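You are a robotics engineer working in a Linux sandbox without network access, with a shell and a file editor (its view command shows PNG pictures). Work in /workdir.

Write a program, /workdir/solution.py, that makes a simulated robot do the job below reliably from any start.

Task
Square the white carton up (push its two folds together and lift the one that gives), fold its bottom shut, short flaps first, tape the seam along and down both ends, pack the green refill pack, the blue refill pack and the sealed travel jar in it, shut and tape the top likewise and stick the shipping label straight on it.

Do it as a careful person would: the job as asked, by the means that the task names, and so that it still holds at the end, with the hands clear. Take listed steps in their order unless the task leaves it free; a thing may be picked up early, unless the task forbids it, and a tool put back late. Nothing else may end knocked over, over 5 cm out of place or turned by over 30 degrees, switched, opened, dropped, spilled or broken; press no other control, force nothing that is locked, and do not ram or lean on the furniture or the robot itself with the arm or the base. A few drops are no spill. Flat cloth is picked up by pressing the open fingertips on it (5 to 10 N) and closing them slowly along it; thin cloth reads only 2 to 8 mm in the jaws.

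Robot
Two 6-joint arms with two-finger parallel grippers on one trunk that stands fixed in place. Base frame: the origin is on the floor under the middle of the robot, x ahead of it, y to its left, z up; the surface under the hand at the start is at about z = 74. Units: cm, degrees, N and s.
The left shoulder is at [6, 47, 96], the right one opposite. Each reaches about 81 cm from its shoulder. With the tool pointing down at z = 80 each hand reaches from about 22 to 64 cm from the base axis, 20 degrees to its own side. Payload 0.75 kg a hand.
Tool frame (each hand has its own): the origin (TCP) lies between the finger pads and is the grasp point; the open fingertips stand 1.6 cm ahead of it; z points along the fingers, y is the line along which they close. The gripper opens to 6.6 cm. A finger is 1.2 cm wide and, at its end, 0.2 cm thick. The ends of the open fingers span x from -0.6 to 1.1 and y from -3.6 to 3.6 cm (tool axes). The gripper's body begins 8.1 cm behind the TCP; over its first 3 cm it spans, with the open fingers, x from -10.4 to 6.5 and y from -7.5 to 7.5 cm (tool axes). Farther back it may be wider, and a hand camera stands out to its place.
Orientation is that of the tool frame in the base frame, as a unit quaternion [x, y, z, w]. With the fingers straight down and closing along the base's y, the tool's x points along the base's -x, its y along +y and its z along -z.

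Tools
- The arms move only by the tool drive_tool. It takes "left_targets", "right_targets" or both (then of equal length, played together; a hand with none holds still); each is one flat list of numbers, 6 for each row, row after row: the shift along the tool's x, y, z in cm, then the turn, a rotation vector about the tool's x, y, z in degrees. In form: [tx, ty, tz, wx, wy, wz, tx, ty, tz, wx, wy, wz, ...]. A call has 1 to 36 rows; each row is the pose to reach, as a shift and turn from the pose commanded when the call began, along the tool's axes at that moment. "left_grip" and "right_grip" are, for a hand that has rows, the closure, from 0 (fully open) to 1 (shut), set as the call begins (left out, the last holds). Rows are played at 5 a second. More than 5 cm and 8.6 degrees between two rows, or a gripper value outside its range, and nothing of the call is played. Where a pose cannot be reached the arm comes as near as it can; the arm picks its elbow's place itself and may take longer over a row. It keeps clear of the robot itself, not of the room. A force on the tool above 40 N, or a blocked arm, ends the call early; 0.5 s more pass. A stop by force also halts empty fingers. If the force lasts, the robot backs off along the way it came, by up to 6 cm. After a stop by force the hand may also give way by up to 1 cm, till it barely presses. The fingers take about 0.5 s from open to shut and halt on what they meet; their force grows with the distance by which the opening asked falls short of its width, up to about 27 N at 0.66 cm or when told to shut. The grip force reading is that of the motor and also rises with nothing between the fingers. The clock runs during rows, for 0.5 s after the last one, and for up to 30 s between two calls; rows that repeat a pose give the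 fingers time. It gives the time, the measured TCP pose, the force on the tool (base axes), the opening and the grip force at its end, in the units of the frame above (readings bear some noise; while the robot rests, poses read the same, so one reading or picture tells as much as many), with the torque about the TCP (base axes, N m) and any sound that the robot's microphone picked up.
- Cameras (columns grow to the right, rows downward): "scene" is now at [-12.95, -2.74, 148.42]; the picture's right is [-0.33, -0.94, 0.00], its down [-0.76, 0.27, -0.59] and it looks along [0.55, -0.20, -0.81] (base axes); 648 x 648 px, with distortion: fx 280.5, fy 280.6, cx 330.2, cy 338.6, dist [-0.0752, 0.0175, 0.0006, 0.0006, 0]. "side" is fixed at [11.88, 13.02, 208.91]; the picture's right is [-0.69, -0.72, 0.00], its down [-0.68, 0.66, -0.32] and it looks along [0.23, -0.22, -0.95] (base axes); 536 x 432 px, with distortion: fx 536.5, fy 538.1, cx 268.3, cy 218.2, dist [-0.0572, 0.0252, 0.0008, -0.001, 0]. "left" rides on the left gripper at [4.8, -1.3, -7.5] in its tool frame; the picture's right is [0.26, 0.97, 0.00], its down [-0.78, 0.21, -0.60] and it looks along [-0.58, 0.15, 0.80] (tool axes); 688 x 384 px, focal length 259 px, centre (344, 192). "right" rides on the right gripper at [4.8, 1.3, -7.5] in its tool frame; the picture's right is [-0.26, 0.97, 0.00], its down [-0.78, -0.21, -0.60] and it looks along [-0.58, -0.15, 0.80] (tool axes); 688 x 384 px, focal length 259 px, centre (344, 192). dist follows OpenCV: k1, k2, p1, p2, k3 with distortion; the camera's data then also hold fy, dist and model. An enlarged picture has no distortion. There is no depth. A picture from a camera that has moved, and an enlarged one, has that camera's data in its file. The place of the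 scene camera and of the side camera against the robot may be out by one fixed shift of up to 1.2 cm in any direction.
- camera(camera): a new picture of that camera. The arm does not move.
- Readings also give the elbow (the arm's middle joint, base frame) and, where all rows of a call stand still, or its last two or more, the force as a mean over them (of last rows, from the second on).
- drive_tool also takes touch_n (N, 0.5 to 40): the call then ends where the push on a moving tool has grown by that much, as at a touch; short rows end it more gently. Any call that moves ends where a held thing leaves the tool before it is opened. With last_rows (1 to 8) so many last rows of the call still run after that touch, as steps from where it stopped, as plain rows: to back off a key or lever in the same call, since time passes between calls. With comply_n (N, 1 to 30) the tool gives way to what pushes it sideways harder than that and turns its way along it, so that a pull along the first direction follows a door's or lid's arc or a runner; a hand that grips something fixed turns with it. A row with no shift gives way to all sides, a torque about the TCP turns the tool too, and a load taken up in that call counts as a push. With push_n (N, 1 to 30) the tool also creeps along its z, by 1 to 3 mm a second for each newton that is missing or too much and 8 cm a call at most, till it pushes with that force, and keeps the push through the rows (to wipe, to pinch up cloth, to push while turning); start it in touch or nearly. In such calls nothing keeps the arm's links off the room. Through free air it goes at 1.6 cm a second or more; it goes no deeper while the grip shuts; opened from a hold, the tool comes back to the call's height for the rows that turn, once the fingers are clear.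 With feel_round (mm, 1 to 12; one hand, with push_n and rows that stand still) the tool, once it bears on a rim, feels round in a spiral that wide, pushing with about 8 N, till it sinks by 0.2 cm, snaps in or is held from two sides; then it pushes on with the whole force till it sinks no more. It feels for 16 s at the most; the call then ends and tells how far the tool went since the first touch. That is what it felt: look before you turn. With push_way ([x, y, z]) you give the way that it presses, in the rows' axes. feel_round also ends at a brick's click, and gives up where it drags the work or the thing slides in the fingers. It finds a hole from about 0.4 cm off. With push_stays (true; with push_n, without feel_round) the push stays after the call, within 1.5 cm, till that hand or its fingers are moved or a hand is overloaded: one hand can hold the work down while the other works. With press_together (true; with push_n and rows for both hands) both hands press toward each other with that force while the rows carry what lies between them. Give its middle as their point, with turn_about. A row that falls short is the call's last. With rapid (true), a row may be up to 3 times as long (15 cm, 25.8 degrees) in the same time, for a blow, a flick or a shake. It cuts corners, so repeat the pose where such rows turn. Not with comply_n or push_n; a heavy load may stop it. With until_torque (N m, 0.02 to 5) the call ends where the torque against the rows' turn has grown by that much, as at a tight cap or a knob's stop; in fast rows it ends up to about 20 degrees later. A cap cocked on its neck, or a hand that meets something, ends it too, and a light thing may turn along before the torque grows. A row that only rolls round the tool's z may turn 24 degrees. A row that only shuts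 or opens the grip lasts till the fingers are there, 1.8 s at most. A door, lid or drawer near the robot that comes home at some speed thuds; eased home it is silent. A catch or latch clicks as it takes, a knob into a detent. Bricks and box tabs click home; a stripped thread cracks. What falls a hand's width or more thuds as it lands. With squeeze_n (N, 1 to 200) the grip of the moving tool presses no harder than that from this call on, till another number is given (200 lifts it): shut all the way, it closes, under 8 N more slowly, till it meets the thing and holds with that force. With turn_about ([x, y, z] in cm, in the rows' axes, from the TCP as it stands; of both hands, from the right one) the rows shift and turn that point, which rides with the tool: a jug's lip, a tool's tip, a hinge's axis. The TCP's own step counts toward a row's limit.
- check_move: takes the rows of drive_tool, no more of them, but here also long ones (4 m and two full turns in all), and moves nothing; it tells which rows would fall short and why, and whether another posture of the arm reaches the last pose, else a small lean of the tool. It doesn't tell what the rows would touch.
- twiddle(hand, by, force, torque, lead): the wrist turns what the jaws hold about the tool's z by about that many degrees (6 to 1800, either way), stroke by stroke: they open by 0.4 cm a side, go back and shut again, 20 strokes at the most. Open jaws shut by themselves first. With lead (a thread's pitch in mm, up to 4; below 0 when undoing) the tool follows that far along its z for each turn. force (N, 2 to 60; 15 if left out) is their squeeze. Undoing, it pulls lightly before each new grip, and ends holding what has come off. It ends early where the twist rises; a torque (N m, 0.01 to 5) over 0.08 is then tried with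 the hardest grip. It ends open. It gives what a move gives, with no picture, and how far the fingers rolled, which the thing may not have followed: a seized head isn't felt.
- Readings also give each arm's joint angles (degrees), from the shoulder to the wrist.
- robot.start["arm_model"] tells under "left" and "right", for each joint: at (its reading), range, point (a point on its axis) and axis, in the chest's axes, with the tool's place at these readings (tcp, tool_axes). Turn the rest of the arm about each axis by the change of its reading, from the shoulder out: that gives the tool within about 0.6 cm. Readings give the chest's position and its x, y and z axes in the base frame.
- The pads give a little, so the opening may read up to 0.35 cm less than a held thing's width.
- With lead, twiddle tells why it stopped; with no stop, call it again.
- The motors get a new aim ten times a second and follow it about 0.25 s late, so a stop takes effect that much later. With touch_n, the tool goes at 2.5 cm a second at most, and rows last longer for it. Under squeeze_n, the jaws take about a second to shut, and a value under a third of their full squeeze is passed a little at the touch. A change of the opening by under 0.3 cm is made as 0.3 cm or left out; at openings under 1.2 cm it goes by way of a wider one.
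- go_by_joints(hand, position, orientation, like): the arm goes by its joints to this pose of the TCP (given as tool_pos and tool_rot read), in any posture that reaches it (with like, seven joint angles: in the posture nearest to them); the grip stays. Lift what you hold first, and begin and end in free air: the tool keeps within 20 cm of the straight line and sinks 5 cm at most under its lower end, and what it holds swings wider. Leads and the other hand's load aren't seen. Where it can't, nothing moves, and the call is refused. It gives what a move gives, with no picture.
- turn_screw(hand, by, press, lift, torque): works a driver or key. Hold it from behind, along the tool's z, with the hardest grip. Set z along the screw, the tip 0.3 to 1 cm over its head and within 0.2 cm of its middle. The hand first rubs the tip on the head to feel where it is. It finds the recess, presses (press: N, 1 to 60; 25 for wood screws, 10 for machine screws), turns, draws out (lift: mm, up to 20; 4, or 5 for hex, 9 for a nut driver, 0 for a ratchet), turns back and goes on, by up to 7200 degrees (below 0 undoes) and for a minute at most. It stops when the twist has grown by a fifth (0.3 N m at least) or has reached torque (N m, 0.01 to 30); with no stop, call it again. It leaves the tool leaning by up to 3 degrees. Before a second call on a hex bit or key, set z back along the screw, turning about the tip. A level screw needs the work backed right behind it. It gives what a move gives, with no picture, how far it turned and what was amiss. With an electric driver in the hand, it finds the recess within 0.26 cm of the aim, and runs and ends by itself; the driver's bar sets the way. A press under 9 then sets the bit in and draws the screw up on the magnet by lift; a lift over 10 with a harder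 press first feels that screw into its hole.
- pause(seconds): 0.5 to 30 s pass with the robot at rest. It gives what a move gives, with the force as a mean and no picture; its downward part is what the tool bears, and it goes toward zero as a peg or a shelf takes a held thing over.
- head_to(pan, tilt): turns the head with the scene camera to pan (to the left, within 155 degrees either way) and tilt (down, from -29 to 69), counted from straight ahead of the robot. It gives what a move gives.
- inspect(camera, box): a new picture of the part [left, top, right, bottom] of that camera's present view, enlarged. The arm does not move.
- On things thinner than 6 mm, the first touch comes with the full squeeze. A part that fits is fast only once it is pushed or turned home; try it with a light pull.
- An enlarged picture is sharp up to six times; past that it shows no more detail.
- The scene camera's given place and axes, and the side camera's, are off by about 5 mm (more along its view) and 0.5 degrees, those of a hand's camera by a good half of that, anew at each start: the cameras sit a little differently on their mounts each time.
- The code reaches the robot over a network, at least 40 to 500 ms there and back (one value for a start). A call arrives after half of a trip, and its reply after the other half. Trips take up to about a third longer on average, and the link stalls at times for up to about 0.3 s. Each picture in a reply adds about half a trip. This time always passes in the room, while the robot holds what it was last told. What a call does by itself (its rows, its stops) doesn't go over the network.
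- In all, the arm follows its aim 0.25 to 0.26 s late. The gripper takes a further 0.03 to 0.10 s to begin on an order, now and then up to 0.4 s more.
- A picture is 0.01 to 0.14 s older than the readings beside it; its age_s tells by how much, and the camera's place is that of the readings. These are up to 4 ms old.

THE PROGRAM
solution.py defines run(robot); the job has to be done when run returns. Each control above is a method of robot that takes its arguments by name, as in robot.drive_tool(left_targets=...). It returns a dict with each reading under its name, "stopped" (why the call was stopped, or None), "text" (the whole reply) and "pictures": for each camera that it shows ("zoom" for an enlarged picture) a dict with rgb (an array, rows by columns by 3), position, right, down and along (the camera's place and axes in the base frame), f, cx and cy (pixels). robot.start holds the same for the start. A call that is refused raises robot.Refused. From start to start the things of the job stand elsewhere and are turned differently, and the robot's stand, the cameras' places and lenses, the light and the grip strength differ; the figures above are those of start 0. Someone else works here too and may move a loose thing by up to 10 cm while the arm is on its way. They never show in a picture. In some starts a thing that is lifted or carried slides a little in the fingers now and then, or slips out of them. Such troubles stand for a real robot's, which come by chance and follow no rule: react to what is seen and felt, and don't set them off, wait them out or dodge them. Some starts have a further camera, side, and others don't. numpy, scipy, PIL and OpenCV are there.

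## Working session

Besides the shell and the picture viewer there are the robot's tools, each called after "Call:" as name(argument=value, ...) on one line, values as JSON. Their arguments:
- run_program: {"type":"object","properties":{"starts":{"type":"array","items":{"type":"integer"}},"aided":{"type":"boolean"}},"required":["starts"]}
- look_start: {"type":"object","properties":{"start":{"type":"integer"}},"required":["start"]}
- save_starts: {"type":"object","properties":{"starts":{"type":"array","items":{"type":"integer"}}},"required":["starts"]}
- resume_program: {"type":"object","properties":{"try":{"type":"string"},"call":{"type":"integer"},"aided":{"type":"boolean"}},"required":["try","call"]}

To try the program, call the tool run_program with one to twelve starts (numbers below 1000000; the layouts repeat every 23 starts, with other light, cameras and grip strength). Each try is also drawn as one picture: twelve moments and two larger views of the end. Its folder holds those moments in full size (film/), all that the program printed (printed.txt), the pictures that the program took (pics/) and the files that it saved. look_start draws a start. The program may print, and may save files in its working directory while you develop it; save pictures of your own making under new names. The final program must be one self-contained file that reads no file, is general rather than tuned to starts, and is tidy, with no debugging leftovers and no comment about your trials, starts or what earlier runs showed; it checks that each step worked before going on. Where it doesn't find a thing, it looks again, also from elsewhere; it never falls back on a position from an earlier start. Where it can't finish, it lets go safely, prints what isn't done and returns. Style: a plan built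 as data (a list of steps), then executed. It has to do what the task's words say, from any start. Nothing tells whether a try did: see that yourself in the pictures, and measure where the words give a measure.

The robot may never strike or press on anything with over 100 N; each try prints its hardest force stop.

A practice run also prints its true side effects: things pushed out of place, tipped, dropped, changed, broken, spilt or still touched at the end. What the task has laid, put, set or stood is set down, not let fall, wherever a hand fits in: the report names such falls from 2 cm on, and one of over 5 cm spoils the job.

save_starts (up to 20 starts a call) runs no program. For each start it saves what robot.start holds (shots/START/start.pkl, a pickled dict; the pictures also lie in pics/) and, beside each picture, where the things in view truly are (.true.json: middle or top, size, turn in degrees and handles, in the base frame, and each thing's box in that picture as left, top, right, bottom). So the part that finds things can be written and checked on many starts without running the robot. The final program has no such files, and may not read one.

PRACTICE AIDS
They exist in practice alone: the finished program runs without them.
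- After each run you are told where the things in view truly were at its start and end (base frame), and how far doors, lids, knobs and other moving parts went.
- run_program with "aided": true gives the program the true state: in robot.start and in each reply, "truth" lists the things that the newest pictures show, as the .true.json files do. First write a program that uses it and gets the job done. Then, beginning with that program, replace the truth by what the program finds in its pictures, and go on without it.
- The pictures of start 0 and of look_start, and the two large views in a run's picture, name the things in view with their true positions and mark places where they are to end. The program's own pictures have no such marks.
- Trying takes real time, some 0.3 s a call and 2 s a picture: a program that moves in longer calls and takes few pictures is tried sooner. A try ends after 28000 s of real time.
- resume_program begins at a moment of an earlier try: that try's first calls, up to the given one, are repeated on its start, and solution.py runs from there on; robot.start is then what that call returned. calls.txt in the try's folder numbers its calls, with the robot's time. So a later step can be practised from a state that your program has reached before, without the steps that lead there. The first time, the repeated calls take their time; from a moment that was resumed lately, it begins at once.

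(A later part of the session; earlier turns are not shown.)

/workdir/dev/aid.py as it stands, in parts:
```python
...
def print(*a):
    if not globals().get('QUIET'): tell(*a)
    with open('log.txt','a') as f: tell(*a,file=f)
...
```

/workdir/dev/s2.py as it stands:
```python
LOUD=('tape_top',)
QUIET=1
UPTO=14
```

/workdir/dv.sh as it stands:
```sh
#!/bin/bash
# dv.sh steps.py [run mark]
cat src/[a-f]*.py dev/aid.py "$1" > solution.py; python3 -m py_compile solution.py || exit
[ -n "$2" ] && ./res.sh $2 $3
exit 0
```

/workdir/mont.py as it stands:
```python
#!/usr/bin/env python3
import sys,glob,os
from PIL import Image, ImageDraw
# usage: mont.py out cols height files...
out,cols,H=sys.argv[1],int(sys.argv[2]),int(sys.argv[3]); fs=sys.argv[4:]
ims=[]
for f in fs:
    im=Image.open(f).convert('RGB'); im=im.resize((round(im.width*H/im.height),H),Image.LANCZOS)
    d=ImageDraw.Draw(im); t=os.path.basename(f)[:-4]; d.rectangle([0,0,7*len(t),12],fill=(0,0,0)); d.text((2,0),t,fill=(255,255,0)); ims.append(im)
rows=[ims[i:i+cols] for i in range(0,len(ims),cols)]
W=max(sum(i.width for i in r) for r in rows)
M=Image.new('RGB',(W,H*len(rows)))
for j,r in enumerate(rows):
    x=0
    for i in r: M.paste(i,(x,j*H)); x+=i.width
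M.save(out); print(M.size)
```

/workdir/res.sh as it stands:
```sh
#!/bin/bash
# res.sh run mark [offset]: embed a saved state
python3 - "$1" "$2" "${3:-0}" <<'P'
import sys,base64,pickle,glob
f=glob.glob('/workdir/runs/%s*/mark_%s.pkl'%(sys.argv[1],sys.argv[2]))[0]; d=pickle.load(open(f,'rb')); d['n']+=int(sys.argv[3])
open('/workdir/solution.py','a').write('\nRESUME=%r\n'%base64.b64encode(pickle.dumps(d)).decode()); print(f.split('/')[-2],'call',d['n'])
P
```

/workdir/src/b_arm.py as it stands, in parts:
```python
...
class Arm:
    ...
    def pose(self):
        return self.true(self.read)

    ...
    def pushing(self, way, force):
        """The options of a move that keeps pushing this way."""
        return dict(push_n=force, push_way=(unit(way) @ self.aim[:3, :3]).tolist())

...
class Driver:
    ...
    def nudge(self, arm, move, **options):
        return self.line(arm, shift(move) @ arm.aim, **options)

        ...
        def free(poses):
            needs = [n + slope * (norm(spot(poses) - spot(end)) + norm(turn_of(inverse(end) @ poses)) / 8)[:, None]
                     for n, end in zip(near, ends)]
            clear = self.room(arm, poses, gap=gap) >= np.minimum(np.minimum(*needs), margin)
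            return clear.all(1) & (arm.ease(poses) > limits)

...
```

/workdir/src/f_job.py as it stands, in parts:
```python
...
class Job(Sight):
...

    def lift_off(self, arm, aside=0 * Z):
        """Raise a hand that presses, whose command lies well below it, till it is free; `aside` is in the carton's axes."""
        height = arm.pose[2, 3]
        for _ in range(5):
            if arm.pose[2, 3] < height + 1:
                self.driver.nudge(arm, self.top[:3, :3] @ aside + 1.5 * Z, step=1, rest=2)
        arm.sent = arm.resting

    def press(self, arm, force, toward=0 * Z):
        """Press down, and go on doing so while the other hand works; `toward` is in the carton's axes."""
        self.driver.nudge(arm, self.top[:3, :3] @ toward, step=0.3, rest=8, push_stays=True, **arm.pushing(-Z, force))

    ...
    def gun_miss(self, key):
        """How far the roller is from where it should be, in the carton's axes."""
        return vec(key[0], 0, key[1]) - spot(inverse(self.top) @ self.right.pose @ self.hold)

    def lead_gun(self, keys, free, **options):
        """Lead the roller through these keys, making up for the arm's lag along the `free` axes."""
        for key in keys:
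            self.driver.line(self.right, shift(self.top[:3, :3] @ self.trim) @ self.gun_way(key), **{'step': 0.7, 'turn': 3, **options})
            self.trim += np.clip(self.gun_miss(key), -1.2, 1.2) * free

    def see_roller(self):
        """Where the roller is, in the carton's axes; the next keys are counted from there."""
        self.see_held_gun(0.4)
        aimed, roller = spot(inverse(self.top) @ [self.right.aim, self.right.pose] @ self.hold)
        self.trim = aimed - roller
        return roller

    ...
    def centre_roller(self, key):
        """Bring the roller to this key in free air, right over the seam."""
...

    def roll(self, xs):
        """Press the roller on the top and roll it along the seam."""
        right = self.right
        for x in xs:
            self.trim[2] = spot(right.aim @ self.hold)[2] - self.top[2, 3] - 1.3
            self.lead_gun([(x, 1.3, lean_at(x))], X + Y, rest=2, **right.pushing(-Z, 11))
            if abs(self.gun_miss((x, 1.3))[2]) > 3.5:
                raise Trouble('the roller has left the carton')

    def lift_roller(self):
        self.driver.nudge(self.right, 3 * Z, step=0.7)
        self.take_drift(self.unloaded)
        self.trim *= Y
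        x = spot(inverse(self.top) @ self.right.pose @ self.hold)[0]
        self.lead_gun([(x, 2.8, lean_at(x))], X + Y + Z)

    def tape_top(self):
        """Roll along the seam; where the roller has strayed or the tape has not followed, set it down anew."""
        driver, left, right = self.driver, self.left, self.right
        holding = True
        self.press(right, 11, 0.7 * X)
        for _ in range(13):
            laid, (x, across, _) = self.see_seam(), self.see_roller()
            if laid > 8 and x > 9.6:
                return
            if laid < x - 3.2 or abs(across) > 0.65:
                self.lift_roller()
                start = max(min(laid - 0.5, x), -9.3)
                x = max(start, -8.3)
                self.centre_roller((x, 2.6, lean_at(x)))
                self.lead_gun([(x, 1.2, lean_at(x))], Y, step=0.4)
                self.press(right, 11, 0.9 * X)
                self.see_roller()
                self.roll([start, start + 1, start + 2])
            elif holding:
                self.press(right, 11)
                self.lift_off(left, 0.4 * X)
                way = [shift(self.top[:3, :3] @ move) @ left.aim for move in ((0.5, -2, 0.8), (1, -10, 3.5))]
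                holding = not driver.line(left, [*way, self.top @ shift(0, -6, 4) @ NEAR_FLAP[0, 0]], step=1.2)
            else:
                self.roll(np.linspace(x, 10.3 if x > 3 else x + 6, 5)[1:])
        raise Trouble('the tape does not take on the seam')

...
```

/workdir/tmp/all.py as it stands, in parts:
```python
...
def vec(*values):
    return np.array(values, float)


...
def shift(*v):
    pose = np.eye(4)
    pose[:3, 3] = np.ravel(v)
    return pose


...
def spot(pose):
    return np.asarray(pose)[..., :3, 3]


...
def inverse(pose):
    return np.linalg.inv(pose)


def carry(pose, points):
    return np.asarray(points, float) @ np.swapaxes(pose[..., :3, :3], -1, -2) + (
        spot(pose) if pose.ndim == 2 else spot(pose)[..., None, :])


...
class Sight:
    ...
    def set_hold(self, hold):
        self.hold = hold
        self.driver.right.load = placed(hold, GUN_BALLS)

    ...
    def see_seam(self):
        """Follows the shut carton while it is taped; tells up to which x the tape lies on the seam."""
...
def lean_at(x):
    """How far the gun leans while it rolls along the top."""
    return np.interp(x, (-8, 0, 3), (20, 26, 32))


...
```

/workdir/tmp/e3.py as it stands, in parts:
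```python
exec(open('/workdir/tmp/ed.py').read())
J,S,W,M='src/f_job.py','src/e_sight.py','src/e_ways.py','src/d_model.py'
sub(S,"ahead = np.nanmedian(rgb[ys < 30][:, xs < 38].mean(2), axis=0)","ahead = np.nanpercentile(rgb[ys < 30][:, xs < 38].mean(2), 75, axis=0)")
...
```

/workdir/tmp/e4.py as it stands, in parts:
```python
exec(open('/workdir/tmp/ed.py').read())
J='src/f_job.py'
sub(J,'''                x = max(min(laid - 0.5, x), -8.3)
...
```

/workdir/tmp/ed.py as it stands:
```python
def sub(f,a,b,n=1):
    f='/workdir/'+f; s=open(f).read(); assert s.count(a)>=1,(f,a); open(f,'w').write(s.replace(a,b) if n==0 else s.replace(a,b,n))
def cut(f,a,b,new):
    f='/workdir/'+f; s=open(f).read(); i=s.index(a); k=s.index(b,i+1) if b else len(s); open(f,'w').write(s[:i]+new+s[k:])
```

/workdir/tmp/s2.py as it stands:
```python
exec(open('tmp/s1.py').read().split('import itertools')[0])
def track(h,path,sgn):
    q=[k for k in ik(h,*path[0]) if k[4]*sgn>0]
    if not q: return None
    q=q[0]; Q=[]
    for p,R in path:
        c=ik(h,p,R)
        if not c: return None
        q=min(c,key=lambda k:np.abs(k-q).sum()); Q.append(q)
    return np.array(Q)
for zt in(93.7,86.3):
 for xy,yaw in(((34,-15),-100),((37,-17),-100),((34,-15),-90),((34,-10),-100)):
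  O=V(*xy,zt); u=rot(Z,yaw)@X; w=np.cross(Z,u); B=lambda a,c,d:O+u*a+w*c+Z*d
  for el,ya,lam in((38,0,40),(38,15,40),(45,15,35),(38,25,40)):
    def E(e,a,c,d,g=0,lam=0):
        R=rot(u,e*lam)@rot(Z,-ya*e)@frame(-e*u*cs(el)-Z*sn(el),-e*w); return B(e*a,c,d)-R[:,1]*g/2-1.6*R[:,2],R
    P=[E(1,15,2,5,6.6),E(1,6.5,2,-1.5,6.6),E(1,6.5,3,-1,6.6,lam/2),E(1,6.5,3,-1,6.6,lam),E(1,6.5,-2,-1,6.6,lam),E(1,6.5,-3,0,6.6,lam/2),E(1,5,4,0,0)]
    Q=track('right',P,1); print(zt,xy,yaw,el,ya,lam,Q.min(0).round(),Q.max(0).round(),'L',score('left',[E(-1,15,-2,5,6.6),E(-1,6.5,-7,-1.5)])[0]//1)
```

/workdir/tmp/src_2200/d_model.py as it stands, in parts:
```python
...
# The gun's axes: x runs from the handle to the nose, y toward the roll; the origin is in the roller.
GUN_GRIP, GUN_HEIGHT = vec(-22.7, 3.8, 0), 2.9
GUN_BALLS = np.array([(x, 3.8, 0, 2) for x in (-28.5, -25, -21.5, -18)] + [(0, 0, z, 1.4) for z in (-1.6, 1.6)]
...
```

```bash
cd /workdir; grep -n "top (" runs/149_start1163/log.txt | head -8 | cut -c1-200;  grep -v "^     \[" runs/152_start1163/log.txt | sed -n 20,75p | cut -c1-190; python3 mont.py tmp/m.png 3 600 runs/152_start1163/v037_held.png runs/152_start1163/v038_trouble.png runs/152_start1163/v039_held.png
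```

```text
23:   v17 top (35.1 -12.3 93.7 y-87) sh 81 [ 6. -0. -4.  3.] q 0.53 true (35.1 -12.3 y-87) z 93.5 tilt 2 sh 81 bbf=-1 fbf=0 lbf=0 rbf=0
25:   v18 top (35.1 -12.4 93.7 y-87) sh 81 [ 1.  1. -4.  3.] q 0.54 true (35.1 -12.3 y-87) z 93.5 tilt 2 sh 81 bbf=-1 fbf=0 lbf=0 rbf=0
26:   v19 top (35.0 -13.1 93.7 y-90) sh 90 [ 97. 103.  -4.   3.] q 0.54 true (35.0 -13.2 y-88) z 93.5 tilt 2 sh 88 bbf=-1 fbf=0 lbf=100 rbf=104
28:   v20 top (32.9 -13.3 93.7 y-95) sh 90 [ 97. 103.   2.  88.] q 0.48 true (33.4 -13.6 y-91) z 93.4 tilt 2 sh 87 bbf=90 fbf=1 lbf=100 rbf=104
29:   v21 top (33.5 -13.6 93.7 y-91) sh 90 [ 97. 103.  26.  88.] q 0.60 true (33.3 -13.7 y-91) z 93.4 tilt 2 sh 89 bbf=91 fbf=40 lbf=100 rbf=104
30:   v22 top (33.4 -13.6 93.7 y-92) sh 90 [ 97. 103.  88.  88.] q 0.56 true (33.3 -13.7 y-91) z 93.4 tilt 2 sh 89 bbf=91 fbf=87 lbf=100 rbf=105
96:TROUBLE 11 tape_top () Trouble('the roller has left the carton') [('tape_top', 1953), ('roll', 1927)] call 376
106:   v79 top (32.7 -13.4 93.7 y-90) sh 90 [ 97. 103.  88.  88.] q 0.23 
   v43 top (32.8 -13.8 93.7 y-90) sh 90 [ 97. 103.  93.  94.] q 0.54 true (32.8 -14.0 y-89) z 93.4 tilt 2 sh 89 bbf=91 fbf=90 lbf=102 rbf=106
   v44 taped (35.3 -13.0 93.7 y-90) q 0.12 -7.5 
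   v45 top (34.8 -12.9 93.7 y-89) sh 90 [ 97. 103.  93.  93.] q 0.59 
   v46 seam (34.4 -12.4 93.7 y-89) q 0.57 laid -6.5  || box [ 0.6  0.4 -0.3] y1 t2 bbf=91 fbf=90
#7 shut_long_flaps done: call 306 t=719 cpu 10 margin 0.2 rss 349
   v47 hand gun (64.1 -64.7 76.9 y10) -> (64.0 -63.8 76.9 y15) q 0.71 true (64.5 -65.1 76.9 y11)
   v48 held q 0.85 err [-0.4 -0.2 -0.2] grip [-24.4   3.7  -0.2] pitch 27 off 0.1 -1.2 | roller [19.4 -0.   3. ] lean 34 tilt -3.0 yaw -1.0
#8 take_gun done: call 319 t=748 cpu 3 margin 0.2 rss 349
   v49 held q 0.83 err [ 0.1  0.2 -0.4] grip [-24.7   3.8  -0.5] pitch 27 off -0.9 -1.2 | roller [-13.8   0.3  -4. ] lean 14 tilt 1.0 yaw 0.4
   v50 held q 0.84 err [-0.   0.1 -0.1] grip [-24.7   3.8  -0.5] pitch 27 off -0.9 -0.5 | roller [-13.7  -0.2  -5.3] lean 13 tilt -2.0 yaw -3.4
   v51 held q 0.84 err [-0.1 -0.  -0.1] grip [-24.7   3.7  -0.5] pitch 27 off -1.3 -0.7 | roller [-13.4  -0.   -6.4] lean 12 tilt -1.0 yaw -1.1
#9 reach_wall done: call 328 t=767 cpu 3 margin 0.2 rss 349
   v52 held q 0.84 err [ 0.1  0.2 -0.3] grip [-24.7   3.8  -0.5] pitch 27 off 3.9 -1.7 | roller [-11.4  -0.3  -4.9] lean 11 tilt -1.0 yaw 0.4
   v53 held q 0.86 err [-0.1 -0.  -0.2] grip [-24.7   3.8  -0.5] pitch 27 off 4.4 0.2 | roller [-11.3   0.2  -4.8] lean 12 tilt -0.9 yaw -1.4
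   v54 held q 0.84 err [ 0.1  0.2 -0.3] grip [-24.8   3.8  -0.4] pitch 26 off 5.3 -0.0 | roller [-11.4   0.5  -4.1] lean 15 tilt -0.1 yaw -1.5
   v55 held q 0.84 err [ 0.2 -0.1 -0.2] grip [-25.    3.8  -0.5] pitch 26 off 0.1 -1.0 | roller [-14.2  -0.   -6.1] lean 13 tilt 0.9 yaw -1.0
   [350 drive_tool]  ['heard: rip']
   v56 held q 0.85 err [ 0.1  0.1 -0.2] grip [-25.    3.8  -0.5] pitch 25 off 5.9 -1.2 | roller [-11.    0.   -4.4] lean 12 tilt -0.0 yaw -0.3
   v57 held q 0.85 err [ 0.2  0.4 -0.4] grip [-25.    3.9  -0.5] pitch 25 off 6.4 -0.2 | roller [-10.9   0.2  -4.7] lean 13 tilt -0.0 yaw -1.8
   [354 drive_tool]  ['heard: rip']
   v58 held q 0.86 err [ 0.   0.3 -0.7] grip [-24.9   3.8  -0.4] pitch 25 off 5.9 -0.2 | roller [-10.6  -0.3  -3.3] lean 16 tilt -0.0 yaw -1.5
   v59 held q 0.84 err [ 0.1  0.5 -0.7] grip [-25.    3.8  -0.4] pitch 25 off 6.0 -0.5 | roller [-10.7  -0.3  -2. ] lean 20 tilt -0.0 yaw -1.2
   [358 drive_tool]  ['heard: rip']
   v60 held q 0.84 err [-0.1  0.3 -0.6] grip [-25.    3.8  -0.4] pitch 25 off 4.3 0.2 | roller [-9.4 -0.4  1.1] lean 22 tilt 0.9 yaw -1.3
#10 tape_left_wall done: call 361 t=818 cpu 9 margin 0.2 rss 349
   [362 drive_tool]  ['heard: rip, rip']
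   v61 seam (34.1 -12.9 93.7 y-88) q 0.52 laid -10.5  || box [ 0.8  0.4 -0.3] y1 t2 bbf=91 fbf=89
   v62 held q 0.82 err [-0.1 -0.1  0.2] grip [-26.4   4.4  -0.4] pitch 25 off 5.5 1.2 | roller [-11.1  -0.7  -2.9] lean 24 tilt 1.1 yaw -1.5
   [365 drive_tool]  ['heard: rip']
   v63 held q 0.84 err [ 0.1  0.1 -0.4] grip [-25.3   3.7  -0.5] pitch 26 off -0.1 0.0 | roller [-8.6 -0.2  2.6] lean 19 tilt 1.1 yaw -2.1
   [370 drive_tool]  ['heard: rip']
   v64 held q 0.86 err [ 0.1  0.5 -0.7] grip [-25.2   3.7  -0.4] pitch 26 off -0.4 -1.5 | roller [-8.6 -0.3  1.1] lean 21 tilt 0.9 yaw -0.4
TROUBLE 11 tape_top () Trouble('the roller has left the carton') [('tape_top', 1979), ('roll', 1953)] call 374
   at l tip [ 36.2 -17.3  93.9] err [-0.5 -0.9  0.4] F [-0.5 -0.1 18. ] w 0.0 ease 1.8
   at r tip [ 33.2  -9.1 114.2] err [-0.3  0.9  0.5] F [ 6.6 14.6  5.1] w 2.24 ease 7.9
Could not shut and tape the bottom: the roller has left the carton.
   v66 held q 0.81 err [ 0.   0.3 -0.6] grip [-25.4   3.6  -0.4] pitch 24 off -0.7 -1.0 | roller [-7.7  0.   7.3] lean 20 tilt 1.0 yaw -1.9
   [378 drive_tool]  ['heard: snap']
   withdrawn right
   withdrawn left
   v67 taped (34.1 -12.9 93.7 y-88) q 0.24 -6.5 
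   v68 top (34.4 -13.6 93.7 y-87) sh 90 [ 97. 103.  94.  93.] q 0.56 
   v69 seam (33.9 -13.0 93.7 y-88) q 0.62 laid -6.5  || box [ 0.8  0.4 -0.3] y1 t2 bbf=91 fbf=90
#7 shut_long_flaps done: call 401 t=912 cpu 2 margin 0.2 rss 349
   v70 hand gun (64.0 -64.8 76.9 y10) -> (63.8 -63.6 76.9 y15) q 0.74 true (64.3 -65.0 76.9 y11)
   v71 held q 0.85 err [-0.2  0.1 -0.3] grip [-24.5   3.6  -0. ] pitch 27 off -0.3 -1.2 | roller [19.6 -0.6  2.7] lean 33 tilt -2.9 yaw -0.9
#8 take_gun done: call 414 t=941 cpu 2 margin 0.2 rss 349
   v72 held q 0.84 err [-0.1  0.1 -0.1] grip [-24.7   3.7  -0.3] pitch 27 off -1.3 -1.0 | roller [-13.9  -0.2  -3.8] lean 14 tilt 0.0 yaw -0.7
   v73 held q 0.82 err [ 0.1  0.3 -0.3] grip [-24.7   3.7  -0.3] pitch 27 off -0.9 -1.0 | roller [-13.4  -0.1  -6.4] lean 12 tilt -1.0 yaw -1.6
   v74 held q 0.82 err [-0.1  0.1 -0. ] grip [-24.7   3.7  -0.3] pitch 27 off -1.3 -0.7 | roller [-13.8  -0.4  -7.2] lean 12 tilt -2.0 yaw -2.6
   v75 held q 0.85 err [ 0.1  0.3 -0.3] grip [-24.7   3.7  -0.3] pitch 27 off -1.1 -3.0 | roller [-14.   -0.2  -5.1] lean 13 tilt -1.1 yaw 1.7
   v76 held q 0.84 err [ 0.   0.4 -0.4] grip [-24.7   3.7  -0.3] pitch 27 off -0.9 -2.7 | roller [-13.8  -0.3  -5.4] lean 13 tilt -1.9 yaw -0.8
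#9 reach_wall done: call 429 t=969 cpu 5 margin 0.2 rss 349
   v77 held q 0.84 err [ 0.1 -0.1 -0. ] grip [-24.8   3.8  -0.3] pitch 27 off 3.9 -1.0 | roller [-11.2  -0.4  -5.2] lean 11 tilt -1.8 yaw -1.3
   v78 held q 0.85 err [-0.  -0.1 -0. ] grip [-24.7   3.9  -0.4] pitch 26 off 5.2 -0.7 | roller [-11.2   0.8  -4.7] lean 13 tilt -1.0 yaw -1.7
   v79 held q 0.84 err [ 0.3  0.3 -0.4] grip [-24.8   3.9  -0.2] pitch 25 off 6.0 0.2 | roller [-11.4   0.6  -4.3] lean 15 tilt -0.1 yaw -3.2
(1800, 600)
```

View /workdir/tmp/m.png

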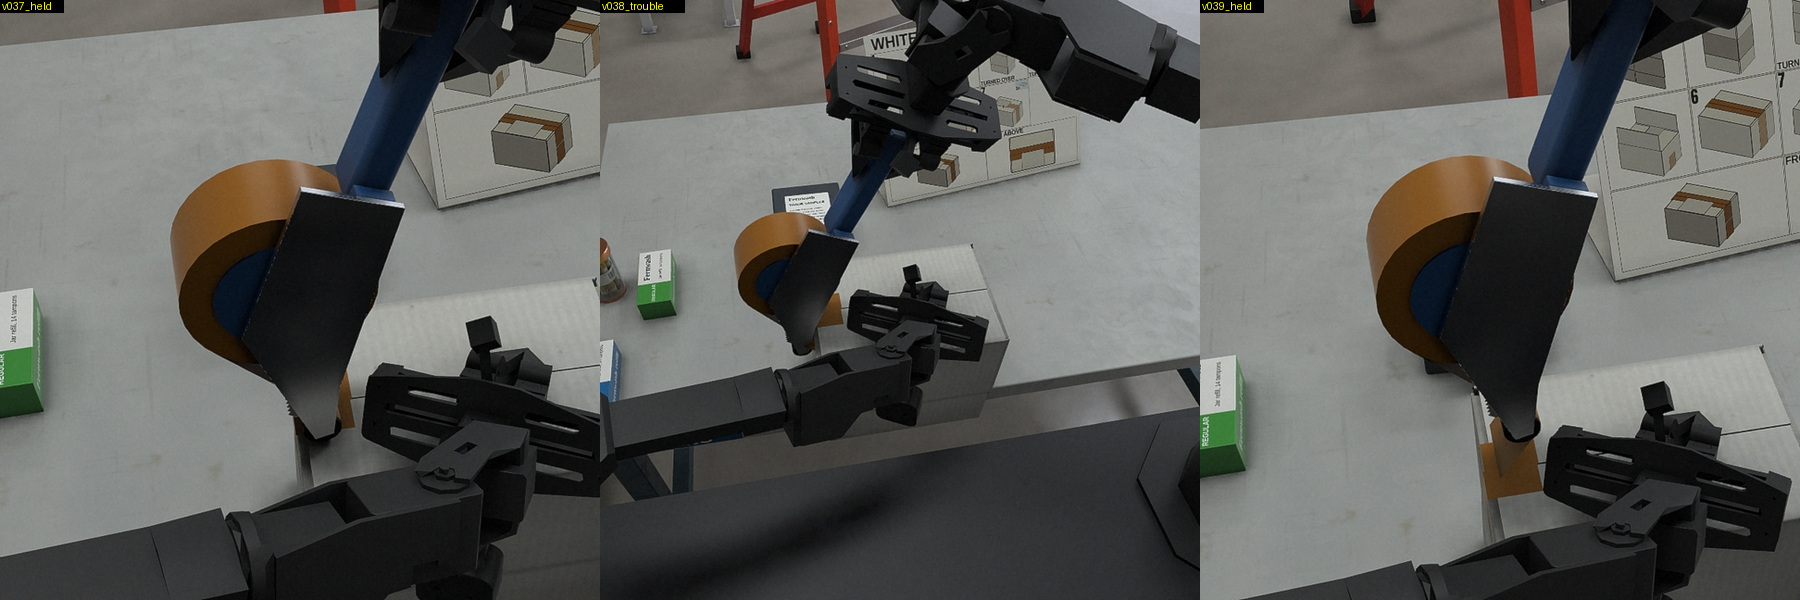

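```bash
cd /workdir; cat > tmp/t7.py <<'EOF'
import re,glob,numpy as np
np.set_printoptions(precision=1,suppress=True,linewidth=200)
for f in sorted(glob.glob('runs/14[39]_*/log.txt')):
    R={}
    for l in open(f):
        m=re.search(r'v\d+ (seam|taped) \((\S+) (\S+) (\S+) y(\S+)\) q (\S+).*box \[(.*?)\] y(\S+) t(\d+)',l)
        if m and float(m[6])>0.47: R.setdefault((m[1],m[4][:2]),[]).append([*map(float,m[7].split()),float(m[8]),float(m[9])])
        m=re.search(r'v\d+ top \((\S+) (\S+) (\S+) y(\S+)\).*q (\S+) true \((\S+) (\S+) y',l)
        if m and float(m[5])>0.45: R.setdefault(('top',m[3][:2]),[]).append([float(m[2])-float(m[7]),float(m[6])-float(m[1]),0,0,0])
    print(f[5:18],' '.join('%s%s%s'%(k[0][:3],k[1],np.median(R[k],0)[[0,1] if k[0]=='top' else [0,1,4]]) for k in sorted(R)))
EOF
python3 tmp/t7.py
```

```text
143_start1127 sea86[ 0.  -0.3  0. ] sea93[ 0.  -0.3  0. ] tap93[ 0.1 -0.2  2. ] top86[-0.  -0.5] top93[-0.1 -0.6]
143_start1129 sea86[ 0.  -0.4  0. ] sea93[ 0.  -0.3  0. ] tap86[-0.2 -0.3  0. ] tap93[-0.1 -0.3  0. ] top86[-0.2 -0.5] top93[-0.1 -0.5]
143_start1134 sea86[-0.1 -0.1  0. ] sea93[ 0.1 -0.1  0. ] tap86[-0.2 -0.2  0. ] tap93[ 0.1 -0.2  0. ] top86[-0.1 -0.2] top93[-0.  -0.2]
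143_start1136 sea86[ 0.1 -0.2  0. ] sea93[ 0.2 -0.2  0. ] tap86[ 0.1 -0.2  0. ] tap93[ 0.1 -0.2  0. ] top86[ 0.1 -0.2] top93[ 0.  -0.3]
143_start1137 sea86[ 0.2 -0.1  0. ] sea93[ 0.5 -0.2  0. ] tap86[ 0.2 -0.1  0. ] tap93[ 0.5 -0.2  0. ] top86[ 0.2 -0.3] top93[ 0.2 -0.3]
143_start1144 sea86[-0.3 -0.2  0. ] tap86[-0.3 -0.1  0. ] tap93[-0.2  0.2  2. ] top86[-0.4 -0.2] top93[-0.3 -0.3]
143_start1145 sea86[ 0.1 -0.4  0. ] sea93[ 0.  -0.3  0. ] tap86[-0.1 -0.5  0. ] tap93[ 0.1 -0.5  0. ] top86[-0.2 -0.4] top93[ 0.1 -0.6]
143_start1146 
143_start1148 sea93[0.1 0.3 2. ] top93[-0.2  0. ]
143_start1149 sea86[0.3 0.4 0. ] sea93[0.3 0.4 0. ] tap86[0.2 0.4 0. ] tap93[0.2 0.5 0. ] top86[0.2 0.5] top93[0.1 0.3]
149_start1154 sea86[-0.1  0.4  0. ] sea93[-0.2  0.2  0. ] tap86[-0.2  0.4  0. ] tap93[-0.1  0.3  0. ] top86[-0.2  0.4] top93[-0.2  0.2]
149_start1156 sea93[0.  0.6 2. ] tap93[-0.1  0.6  2. ] top86[-0.4  0.7] top93[-0.3  0.3]
149_start1157 sea86[-0.4 -0.1  0. ] sea93[ 0.1 -0.1  0. ] tap86[-0.4 -0.2  0. ] tap93[ 0.1 -0.1  0. ] top86[-0.5 -0.1] top93[-0.1 -0.2]
149_start1160 sea86[0.4 0.  0. ] sea93[ 0.4 -0.1  0. ] tap86[ 0.3 -0.1  0. ] tap93[ 0.3 -0.1  0. ] top86[ 0.3 -0.3] top93[ 0.2 -0.2]
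149_start1163 sea93[0.6 0.5 2. ] top93[0.1 0. ]
149_start1167 sea93[ 0.1 -0.1  2. ] tap93[-0.3  0.   2. ] top93[-0.3 -0.5]
149_start1168 
149_start1169 sea93[0.1 0.3 0. ] tap93[0.  0.3 0. ] top93[-0.2  0.1]
149_start1170 sea93[ 0.1 -0.2  0. ] tap93[ 0.  -0.2  0. ] top86[ 0.  -0.5] top93[-0.1 -0.3]
149_start1171 sea93[0.2 0.4 2. ] top93[-0.2  0. ]
```

```bash
cd /workdir; grep -n -B16 -A2 "TROUBLE 11 tape_top () Trouble('the left" runs/152_start1163/log.txt | cut -c1-190; tail -75 runs/152_start1163/log.txt | grep -B42 "TROUBLE" | cut -c1-190
```

```text
117-   [451 drive_tool]  ['heard: rip']
118-   v81 held q 0.85 err [-0.   0.3 -0.2] grip [-25.    3.9  -0.2] pitch 25 off 5.9 -1.9 | roller [-11.2  -0.1  -4.7] lean 12 tilt -0.0 yaw 0.7
119-   v82 held q 0.86 err [ 0.1  0.2 -0.5] grip [-25.    3.8  -0.3] pitch 25 off 6.1 1.0 | roller [-11.1  -0.1  -4.8] lean 13 tilt 0.1 yaw -2.5
120-   [455 drive_tool]  ['heard: rip']
121-   v83 held q 0.84 err [ 0.1  0.3 -0.6] grip [-25.    3.8  -0.3] pitch 25 off 6.0 0.7 | roller [-11.1  -0.1  -3.4] lean 16 tilt 0.1 yaw -2.1
122-   [457 drive_tool]  ['heard: rip']
123-   v84 held q 0.83 err [ 0.2  0.4 -0.7] grip [-25.    3.9  -0.3] pitch 25 off 6.5 -0.0 | roller [-11.2  -0.4  -1.7] lean 20 tilt 0.0 yaw -1.3
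124-   v85 held q 0.84 err [ 0.1  0.4 -0.7] grip [-25.1   3.8  -0.2] pitch 25 off 3.6 0.7 | roller [-9.4 -0.2  1.2] lean 21 tilt 0.9 yaw -1.5
125-#10 tape_left_wall done: call 462 t=1022 cpu 11 margin 0.2 rss 349
126-   [463 drive_tool]  ['heard: rip']
127-     [463] r tip [-3.6 -0.6 24.4] err [-0.4 -0.1  0.5] F [-8.1  4.  14.5] w 2.2 
128-   v86 seam (33.8 -13.0 93.7 y-88) q 0.49 laid -10.5  || box [ 0.8  0.4 -0.3] y2 t2 bbf=91 fbf=91
129-   v87 held q 0.87 err [ 0.   0.4 -0.6] grip [-25.1   3.7  -0.2] pitch 25 off 0.9 -2.0 | roller [-8.5 -0.3  1.1] lean 21 tilt 0.9 yaw 0.6
130-     [466] r tip [-3.5 -0.6 24.4] err [-0.3 -0.1  0.4] F [-5.2  3.7 16.8] w 2.2 
131-     [467] l tip [5.1 1.6 0.2] err [ 0.6 -0.5 -1.1] F [-14.4  -3.3   9.5] w 0.0 
132-     [468] l tip [5.2 1.5 0.2] err [ 0.3 -0.5 -2.5] F [-6.2 -2.1  6.5] w 0.0 
133:TROUBLE 11 tape_top () Trouble('the left arm cannot reach far enough') [('lines', 326), ('play', 2452), ('play', 293)] call 468
134-   at l tip [ 35.6 -18.2  93.9] err [-0.5 -0.3 -2.5] F [-2.3  6.1  6.5] w 0.0 ease -0.1
135-   at r tip [ 33.1  -9.6 118.1] err [-0.1  0.2  0.4] F [ 2.3  4.9 13.7] w 2.18 ease 5.6
   v93 hand gun (64.3 -64.6 76.9 y11) -> (64.1 -63.6 76.9 y15) q 0.73 true (64.7 -65.2 76.9 y11)
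   v94 held q 0.86 err [-0.3  0.  -0.3] grip [-24.6   3.6  -0.3] pitch 27 off -0.1 -2.2 | roller [19.4 -0.1  3. ] lean 34 tilt -3.1 yaw 0.2
#8 take_gun done: call 508 t=1140 cpu 3 margin 0.2 rss 349
   v95 held q 0.84 err [-0.1  0.3 -0.3] grip [-24.8   3.7  -0.5] pitch 27 off -1.2 -1.7 | roller [-13.9  -0.3  -3.8] lean 14 tilt 0.1 yaw 0.0
   v96 held q 0.82 err [-0.   0.3 -0.4] grip [-24.8   3.7  -0.6] pitch 27 off -1.3 -2.2 | roller [-13.5  -0.3  -5.9] lean 13 tilt -1.9 yaw -1.7
#9 reach_wall done: call 514 t=1155 cpu 2 margin 0.2 rss 349
   v97 held q 0.85 err [ 0.3  0.1 -0.2] grip [-25.2   3.9  -0.5] pitch 26 off 4.1 -1.2 | roller [-11.3  -0.4  -5.8] lean 12 tilt -1.9 yaw -1.8
   v98 held q 0.84 err [ 0.4 -0.5  0.2] grip [-25.3   3.8  -0.5] pitch 26 off 4.7 0.7 | roller [-11.3   0.7  -5.5] lean 13 tilt -1.0 yaw -3.8
   v99 held q 0.83 err [ 0.2 -0.2  0. ] grip [-25.3   3.8  -0.5] pitch 25 off 4.9 -0.0 | roller [-11.3   0.7  -4.5] lean 15 tilt -1.0 yaw -3.2
   v100 held q 0.81 err [-0.   0.2 -0.1] grip [-25.5   3.7  -0.5] pitch 25 off -0.6 -1.7 | roller [-14.   -0.1  -6.4] lean 12 tilt -1.0 yaw -2.4
   v101 held q 0.81 err [0.1 0.  0.1] grip [-25.5   3.8  -0.5] pitch 25 off -0.4 -2.0 | roller [-13.6  -0.2  -6.6] lean 12 tilt -2.0 yaw -1.8
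   v102 held q 0.82 err [ 0.1 -0.  -0.1] grip [-25.5   3.8  -0.5] pitch 25 off -0.3 -1.5 | roller [-14.1   0.3  -6. ] lean 13 tilt -1.0 yaw -0.8
   v103 held q 0.84 err [ 0.  -0.  -0.2] grip [-25.5   3.7  -0.5] pitch 25 off -0.8 -1.5 | roller [-13.5   0.1  -5.3] lean 12 tilt -1.1 yaw -2.1
   [545 drive_tool]  ['heard: rip']
   v104 held q 0.84 err [ 0.2 -0.2  0. ] grip [-25.5   3.9  -0.4] pitch 24 off 5.7 -1.2 | roller [-11.2   0.3  -5.3] lean 12 tilt -1.1 yaw -2.3
   v105 held q 0.84 err [ 0.3  0.  -0.3] grip [-25.5   3.9  -0.5] pitch 24 off 6.1 -0.0 | roller [-11.2   0.4  -5.4] lean 13 tilt -1.0 yaw -3.7
   [549 drive_tool]  ['heard: rip']
   v106 held q 0.84 err [ 0.2 -0.  -0.1] grip [-25.5   3.9  -0.5] pitch 24 off 6.2 1.0 | roller [-11.3   0.1  -3.7] lean 17 tilt -1.0 yaw -4.3
   [551 drive_tool]  ['heard: rip']
   v107 held q 0.82 err [ 0.2  0.1 -0.2] grip [-25.6   3.9  -0.5] pitch 24 off 6.5 0.5 | roller [-11.3  -0.1  -1.8] lean 21 tilt -0.9 yaw -3.6
   v108 held q 0.83 err [-0.   0.1 -0.3] grip [-25.6   3.7  -0.3] pitch 23 off 4.0 0.5 | roller [-10.1  -0.3   0.8] lean 22 tilt -0.0 yaw -3.7
   [557 drive_tool]  ['heard: rip']
   v109 held q 0.83 err [ 0.   0.2 -0.3] grip [-25.6   3.7  -0.4] pitch 24 off -0.1 -0.7 | roller [-7.5  0.2  1.6] lean 18 tilt 0.1 yaw -3.5
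#10 tape_left_wall done: call 558 t=1225 cpu 16 margin 0.2 rss 349
   [559 drive_tool]  ['heard: rip']
     [559] r tip [-3.   0.2 25.1] err [-0.1  0.1  0.4] F [-6.9  5.  15.6] w 2.2 
   v110 seam (33.7 -13.2 93.7 y-86) q 0.50 laid -9.5  || box [ 0.6  0.4 -0.3] y-0 t2 bbf=91 fbf=90
   v111 held q 0.83 err [ 0.3  0.5 -0.6] grip [-25.7   3.7  -0.5] pitch 24 off 0.1 -0.7 | roller [-8.   0.8  1.1] lean 20 tilt 1.0 yaw -2.0
     [562] r tip [-3.1  0.4 26.4] err [-0.   0.  -1.2] F [ 11.1  -8.4 -18. ] w 2.2 
     [563] r tip [-2.1 -0.4 25.3] err [-0.6  0.5 -1.2] F [-12.6  11.6   8.2] w 2.2 
     [564] r tip [-3.  -0.6 26.6] err [ 0.1  0.1 -1. ] F [ 10.1  -9.  -16.6] w 2.2 
     [565] r tip [-3.9 -0.2 26.5] err [ 0.1  0.1 -1.1] F [ 11.1  -8.5 -17.6] w 2.2 
   v112 held q 0.85 err [ 0.3  0.4 -0.6] grip [-25.7   3.7  -0.4] pitch 22 off -0.2 -1.2 | roller [-8.6  0.5  2.6] lean 20 tilt 2.0 yaw -2.5
     [567] r tip [-4.   0.1 27.1] err [-0.1  0.2 -1.1] F [ 10.3  -9.6 -19. ] w 2.2 
     [568] r tip [-4.   0.1 27.1] err [-0.3  0.3 -1.1] F [ 2.4 -2.  -7.1] w 2.2 
   v113 held q 0.85 err [ 0.1  0.6 -0.6] grip [-25.7   3.6  -0.4] pitch 22 off -0.9 -1.2 | roller [-8.6 -0.5  3.2] lean 19 tilt -0.8 yaw -3.8
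     [570] r tip [-4.2  0.2 25.2] err [-0.7  0.6 -1.7] F [-14.5  11.9   9.3] w 2.2 
   [571 drive_tool]  ['heard: rip']
     [571] r tip [-3.2 -0.4 24.8] err [-0.3  0.   0.4] F [-4.7  4.6 14.3] w 2.2 
   v114 held q 0.87 err [ 0.1  0.7 -0.7] grip [-25.7   3.6  -0.4] pitch 22 off -0.7 -2.2 | roller [-8.5 -0.5  1.1] lean 21 tilt 0.0 yaw -2.5
     [573] r tip [-4.3 -0.9 23.7] err [-0.5 -0.3  0.5] F [-3.5  1.6  5.2] w 2.2 
     [574] r tip [-3.8 -0.5 20.4] err [-1.1 -0.2  0.5] F [-14.6   8.5   7.3] w 2.3 
TROUBLE 11 tape_top () Trouble('the roller has left the carton') [('tape_top', 1979), ('roll', 1953)] call 574
```

```bash
cd /workdir; cat > tmp/t7.py <<'EOF'
import re,glob,numpy as np
np.set_printoptions(precision=2,suppress=True,linewidth=200)
A=[]
for f in sorted(glob.glob('runs/1[45][392]_*/log.txt')):
    R={}; box=None
    for l in open(f):
        m=re.search(r'v\d+ seam \((\S+) (\S+) (\S+) y(\S+)\) q (\S+).*box \[(.*?)\] y(\S+) t(\d+)',l)
        if m: box=(np.array(m[6].split(),float),float(m[7]),float(m[1]),float(m[2]),float(m[3])); continue
        m=re.search(r'held q (\S+) err \[(.*?)\].*roller \[(.*)\] lean',l)
        if m and box is not None:
            e,t=np.array(m[2].split(),float),np.array(m[3].split(),float); b,yaw,cx,cy,cz=box
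            if 0.5<t[2]<1.8 and abs(yaw)<4:
                est=t+e; rel=t-b; rel[1]-=np.radians(yaw)*t[0]
                ray=np.array([-(cy+2.7)+t[0],cx+13,cz+1.3-148.4]); fix=est+ray*(1.3-est[2])/ray[2]
                R.setdefault(int(cz),[]).append([rel[2],est[0]-rel[0],est[1]-rel[1],fix[0]-rel[0],fix[1]-rel[1]])
        if 'held' in l: box=None
    for k in R: print(f[5:18],k,len(R[k]),np.mean(R[k],0),np.std(R[k],0)[[2,4]]); A+=R[k]
print(np.mean(A,0),np.std(A,0))
EOF
python3 tmp/t7.py
```

```text
142_start1104 93 9 [ 1.4   0.32 -0.23  0.3  -0.32] [0.16 0.23]
142_start1105 93 17 [1.33 0.18 0.35 0.14 0.2 ] [0.19 0.09]
142_start1106 93 7 [ 1.24  0.17  0.36  0.08 -0.03] [0.15 0.17]
142_start1107 93 11 [1.27 0.12 0.29 0.08 0.03] [0.2  0.16]
142_start1107 86 17 [1.35 0.04 0.22 0.03 0.16] [0.22 0.17]
142_start1109 93 21 [ 1.26  0.07  0.57 -0.05  0.11] [0.16 0.16]
142_start1113 93 10 [1.26 0.11 0.28 0.06 0.09] [0.16 0.15]
142_start1113 86 8 [ 1.4   0.05  0.38 -0.01  0.13] [0.11 0.2 ]
142_start1118 93 5 [1.28 0.12 0.11 0.11 0.11] [0.13 0.11]
142_start1118 86 6 [ 1.32  0.03  0.26 -0.01  0.12] [0.09 0.14]
142_start1120 93 7 [ 1.27  0.09  0.37 -0.06  0.01] [0.25 0.09]
143_start1127 93 5 [1.3  0.06 0.31 0.01 0.2 ] [0.09 0.18]
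143_start1127 86 7 [1.33 0.1  0.34 0.06 0.19] [0.15 0.23]
143_start1129 93 5 [1.22 0.14 0.15 0.09 0.  ] [0.04 0.1 ]
143_start1129 86 5 [ 1.28  0.1   0.22  0.04 -0.01] [0.1  0.08]
143_start1134 93 5 [1.28 0.16 0.26 0.17 0.31] [0.08 0.1 ]
143_start1134 86 5 [ 1.4   0.    0.3  -0.02  0.21] [0.11 0.15]
143_start1136 93 5 [1.24 0.12 0.25 0.09 0.16] [0.21 0.23]
143_start1136 86 5 [ 1.32  0.02  0.4  -0.04  0.14] [0.14 0.11]
143_start1137 93 5 [1.34 0.26 0.18 0.23 0.1 ] [0.11 0.11]
143_start1137 86 5 [ 1.38  0.    0.29 -0.02  0.17] [0.12 0.11]
143_start1144 93 4 [ 1.4   0.28 -0.41  0.2  -0.77] [0.22 0.18]
143_start1144 86 5 [ 1.3  -0.04  0.12 -0.01  0.25] [0.24 0.21]
143_start1145 93 6 [1.28 0.27 0.86 0.13 0.39] [0.18 0.17]
143_start1145 86 5 [ 1.36  0.    0.75 -0.13  0.29] [0.11 0.14]
143_start1148 93 6 [ 1.35  0.3   0.39  0.25 -0.24] [0.19 0.26]
143_start1149 93 5 [1.2  0.24 0.44 0.16 0.15] [0.14 0.09]
143_start1149 86 5 [1.28 0.16 0.4  0.08 0.12] [0.14 0.11]
149_start1154 93 6 [ 1.27  0.08  0.5  -0.05 -0.07] [0.14 0.07]
149_start1154 86 8 [ 1.36  0.06  0.74 -0.02  0.06] [0.15 0.12]
149_start1156 93 8 [1.41 0.3  0.34 0.26 0.23] [0.25 0.2 ]
149_start1157 93 6 [1.37 0.35 0.13 0.35 0.08] [0.2  0.18]
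149_start1157 86 8 [1.41 0.1  0.45 0.06 0.23] [0.18 0.19]
149_start1160 93 7 [1.24 0.09 0.3  0.07 0.25] [0.11 0.13]
149_start1160 86 21 [1.39 0.22 0.49 0.2  0.2 ] [0.23 0.14]
149_start1163 93 3 [ 1.57  0.43 -0.69  0.38 -1.52] [1.76 2.68]
149_start1167 93 5 [ 1.52  0.48 -0.16  0.48 -0.23] [0.39 0.34]
149_start1169 93 7 [1.34 0.27 0.11 0.27 0.17] [0.1  0.09]
149_start1170 93 6 [1.25 0.08 0.21 0.07 0.18] [0.14 0.13]
149_start1171 93 4 [ 1.45  0.3   0.77  0.27 -0.02] [0.34 0.23]
152_start1163 93 3 [1.43 0.8  0.73 0.77 0.13] [0.17 0.24]
[1.33 0.16 0.32 0.11 0.09] [0.12 0.2  0.35 0.23 0.39]
```

```bash
cd /workdir; cat > tmp/e1.py <<'EOF'
exec(open('/workdir/tmp/ed.py').read())
J='src/f_job.py'
cut(J,'    def lift_off(self','    def press(self, arm','''    def lift_off(self, arm):
        """Raise a hand that presses, whose command lies well below it, till it is free."""
        height, slack = arm.pose[2, 3], -spot(arm.lag) * (X + Y)
        for _ in range(6):
            if arm.pose[2, 3] < height + 0.8:
                self.driver.nudge(arm, slack + 1.5 * Z, step=1, rest=2)
                arm.sent, slack = arm.resting, 0 * Z

''')
sub(J,"self.lift_off(left, 0.4 * X)","self.lift_off(left)")
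cut(J,'    def roll(self, xs):','    def lift_roller(self','''    def see_pressed_roller(self):
        """Where the roller is that presses on the top; its known height there tells how far it is from the camera."""
        roller = self.see_roller()
        ray = roller - carry(inverse(self.top), self.eye.whole.eye)
        mend = ray * (ROLLER - roller[2]) / ray[2] * (abs(roller[0]) < 10 and abs(roller[2] - ROLLER) < 1.2)
        in_gun = shift(self.top[:3, :3] @ mend @ (self.right.pose @ self.hold)[:3, :3])
        self.unloaded = self.unloaded @ in_gun
        self.set_hold(self.hold @ in_gun)
        return roller + mend

    def roll(self, xs):
        """Press the roller on the top and roll it along the seam, as long as it stays on the carton."""
        right = self.right
        for x in xs:
            self.trim[2] = spot(right.aim @ self.hold)[2] - self.top[2, 3] - ROLLER
            self.lead_gun([(x, ROLLER, lean_at(x))], X + Y, rest=2, **right.pushing(-Z, 11))
            if self.gun_miss((x, ROLLER))[2] > 1.5:
                return

''')
cut(J,'        holding = True\n','            elif holding:','''        holding, first = True, -9.3
        self.press(right, 11, 0.9 * X)
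        for _ in range(14):
            laid, (x, across, z) = self.see_seam(), self.see_pressed_roller()
            if laid > 8 and x > 9.6 and z > -0.5:
                return
            if laid < x - 3.2 or abs(across) > 0.65 or z < -0.5:
                first += 0.4 * (z < -0.5)
                start = max(laid - 0.5, first) if laid < x - 3.2 else np.clip(x - 0.5, -8.3, 8.5)
                x = max(start, -8.3)
                self.lift_roller()
                self.centre_roller((x, 2.6, lean_at(x)))
                self.lead_gun([(x, 1.2, lean_at(x))], Y, step=0.4)
                self.press(right, 11, 0.9 * X)
                self.see_pressed_roller()
                self.roll([start, start + 1, start + 2][:2 if holding else 3])
''')
sub('src/d_model.py',"GUN_GRIP, GUN_HEIGHT = vec(-22.7, 3.8, 0), 2.9","GUN_GRIP, GUN_HEIGHT, ROLLER = vec(-22.7, 3.8, 0), 2.9, 1.33")
EOF
python3 tmp/e1.py; grep -n "def tape_top" -A32 src/f_job.py; grep -n "class View" -A22 src/c_eye.py
```

```text
613:    def tape_top(self):
614-        """Roll along the seam; where the roller has strayed or the tape has not followed, set it down anew."""
615-        driver, left, right = self.driver, self.left, self.right
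616-        holding, first = True, -9.3
617-        self.press(right, 11, 0.9 * X)
618-        for _ in range(14):
619-            laid, (x, across, z) = self.see_seam(), self.see_pressed_roller()
620-            if laid > 8 and x > 9.6 and z > -0.5:
621-                return
622-            if laid < x - 3.2 or abs(across) > 0.65 or z < -0.5:
623-                first += 0.4 * (z < -0.5)
624-                start = max(laid - 0.5, first) if laid < x - 3.2 else np.clip(x - 0.5, -8.3, 8.5)
625-                x = max(start, -8.3)
626-                self.lift_roller()
627-                self.centre_roller((x, 2.6, lean_at(x)))
628-                self.lead_gun([(x, 1.2, lean_at(x))], Y, step=0.4)
629-                self.press(right, 11, 0.9 * X)
630-                self.see_pressed_roller()
631-                self.roll([start, start + 1, start + 2][:2 if holding else 3])
632-            elif holding:
633-                self.press(right, 11)
634-                self.lift_off(left)
635-                way = [shift(self.top[:3, :3] @ move) @ left.aim for move in ((0.5, -2, 0.8), (1, -10, 3.5))]
636-                holding = not driver.line(left, [*way, self.top @ shift(0, -6, 4) @ NEAR_FLAP[0, 0]], step=1.2)
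637-            else:
638-                self.roll(np.linspace(x, 10.3 if x > 3 else x + 6, 5)[1:])
639-        raise Trouble('the tape does not take on the seam')
640-
641-    def roll_on_wall(self, keys):
642-        """Press the roller on the right end wall, and lead it through these heights and leans."""
643-        right = self.right
644-        for z, lean in keys:
645-            self.trim[0] = spot(inverse(self.top) @ right.aim @ self.hold)[0] - 13
6:class View:
7-    """One enlarged picture, with the camera's place corrected by `fix`."""
8-
9-    def __init__(self, picture, fix):
10-        self.picture = picture
11-        self.focal = vec(picture['f'], picture.get('fy', picture['f']))
12-        self.centre = vec(picture['cx'], picture['cy'])
13-        self.mend(fix)
14-
15-    @property
16-    def rgb(self):
17-        return np.asarray(self.picture['rgb'], np.float32)
18-
19-    @property
20-    def grey(self):
21-        return self.rgb.mean(2)
22-
23-    def mend(self, fix):
24-        given = np.column_stack([self.picture[axis] for axis in ('right', 'down', 'along')])
25-        self.axes = screw(0 * Z, fix[3:])[:3, :3] @ given
26-        self.eye = self.picture['position'] + fix[:3]
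27-
28-    def pixel(self, points):
```

```bash
cd /workdir; ./dv.sh dev/s2.py 149_start1163 10
```

```text
149_start1163 call 247
```

Call:
resume_program(try="149_start1163", call=247, aided=true)

```text
start 1163: the program ran to its end; ended at 1175 s after 291 calls; force stops 0; side effects: none; picture: runs/153_start1163/film.png
truly, at the start (base frame, cm): white carton middle [46.9, -30.2, 74.2], turned -77.0 degrees; refill pack middle [35.0, -9.2, 76.0], turned -98.0 degrees; white carton inside top [41.5, -31.4, 81.8], turned -77.0 degrees; refill pack middle [47.3, -4.1, 76.0], turned 80.0 degrees; sealed travel jar middle [50.5, 15.8, 79.1], turned -137.0 degrees; shipping label middle [63.4, -5.2, 81.5], turned -91.0 degrees; white carton left bottom flap middle [36.8, -28.9, 74.8], turned to 0.0 degrees (shut 90.0, open 0.0); white carton front bottom flap middle [37.2, -32.4, 74.2], turned to 0.0 degrees (shut 90.0, open 0.0); white carton left wall middle [46.1, -26.8, 74.8], turned to 2.0 degrees (shut 90.0, open 0.0); white carton left top flap middle [55.3, -24.6, 74.8], turned to 0.0 degrees (shut 90.0, open 0.0); white carton back bottom flap middle [40.6, -47.0, 75.1], turned to 0.0 degrees (shut 90.0, open 0.0); white carton front top flap middle [56.5, -28.0, 74.2], turned to 0.0 degrees (shut 90.0, open 0.0); white carton back wall middle [50.2, -44.8, 75.1], turned to 178.0 degrees (shut 90.0, open 0.0); label feeder middle [66.0, -5.3, 77.7], turned -91.0 degrees; white carton back top flap middle [59.9, -42.6, 75.1], turned to 0.0 degrees (shut 90.0, open 0.0)
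truly, at the end (base frame, cm): white carton middle [26.3, -13.2, 87.1], turned -88.0 degrees; refill pack middle [57.6, 21.1, 76.0], turned 2.0 degrees; white carton inside top [33.8, -13.0, 92.9], turned -88.0 degrees; refill pack middle [39.8, 28.8, 76.0], turned 2.0 degrees; sealed travel jar middle [59.1, 29.3, 79.1], turned -135.0 degrees; shipping label middle [63.4, -5.2, 81.5], turned -91.0 degrees; blue tape gun middle [49.6, -62.3, 76.9], turned 11.0 degrees
truly, parts that move: white carton left bottom flap turns from 90 (shut) to 0 (open) degrees: 0 at the start, 0 to 103.2 on the way, 101.6 at the end; white carton front bottom flap turns from 90 (shut) to 0 (open) degrees: 0 at the start, 0 to 91 on the way, 91 at the end; white carton left wall turns from 90 (shut) to 0 (open) degrees: 2 at the start, 2 to 89.5 on the way, 89.5 at the end; white carton left top flap turns from 90 (shut) to 0 (open) degrees: 0 at the start, -3 to 1.5 on the way, 1.5 at the end; white carton back bottom flap turns from 90 (shut) to 0 (open) degrees: 0 at the start, 0 to 91.3 on the way, 91.1 at the end; white carton front top flap turns from 90 (shut) to 0 (open) degrees: 0 at the start, 0 to 1.1 on the way, 0.7 at the end; white carton back wall turns from 90 (shut) to 0 (open) degrees: 178 at the start, 90.5 to 178 on the way, 90.5 at the end; white carton back top flap turns from 90 (shut) to 0 (open) degrees: 0 at the start, 0 to 1.3 on the way, 1.3 at the end
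TROUBLE 12 tape_right_wall () Trouble('the roller does not bear on the end wall') [('tape_right_wall', 2026)] call 345
end 538 The carton is packed, taped and labelled.
```

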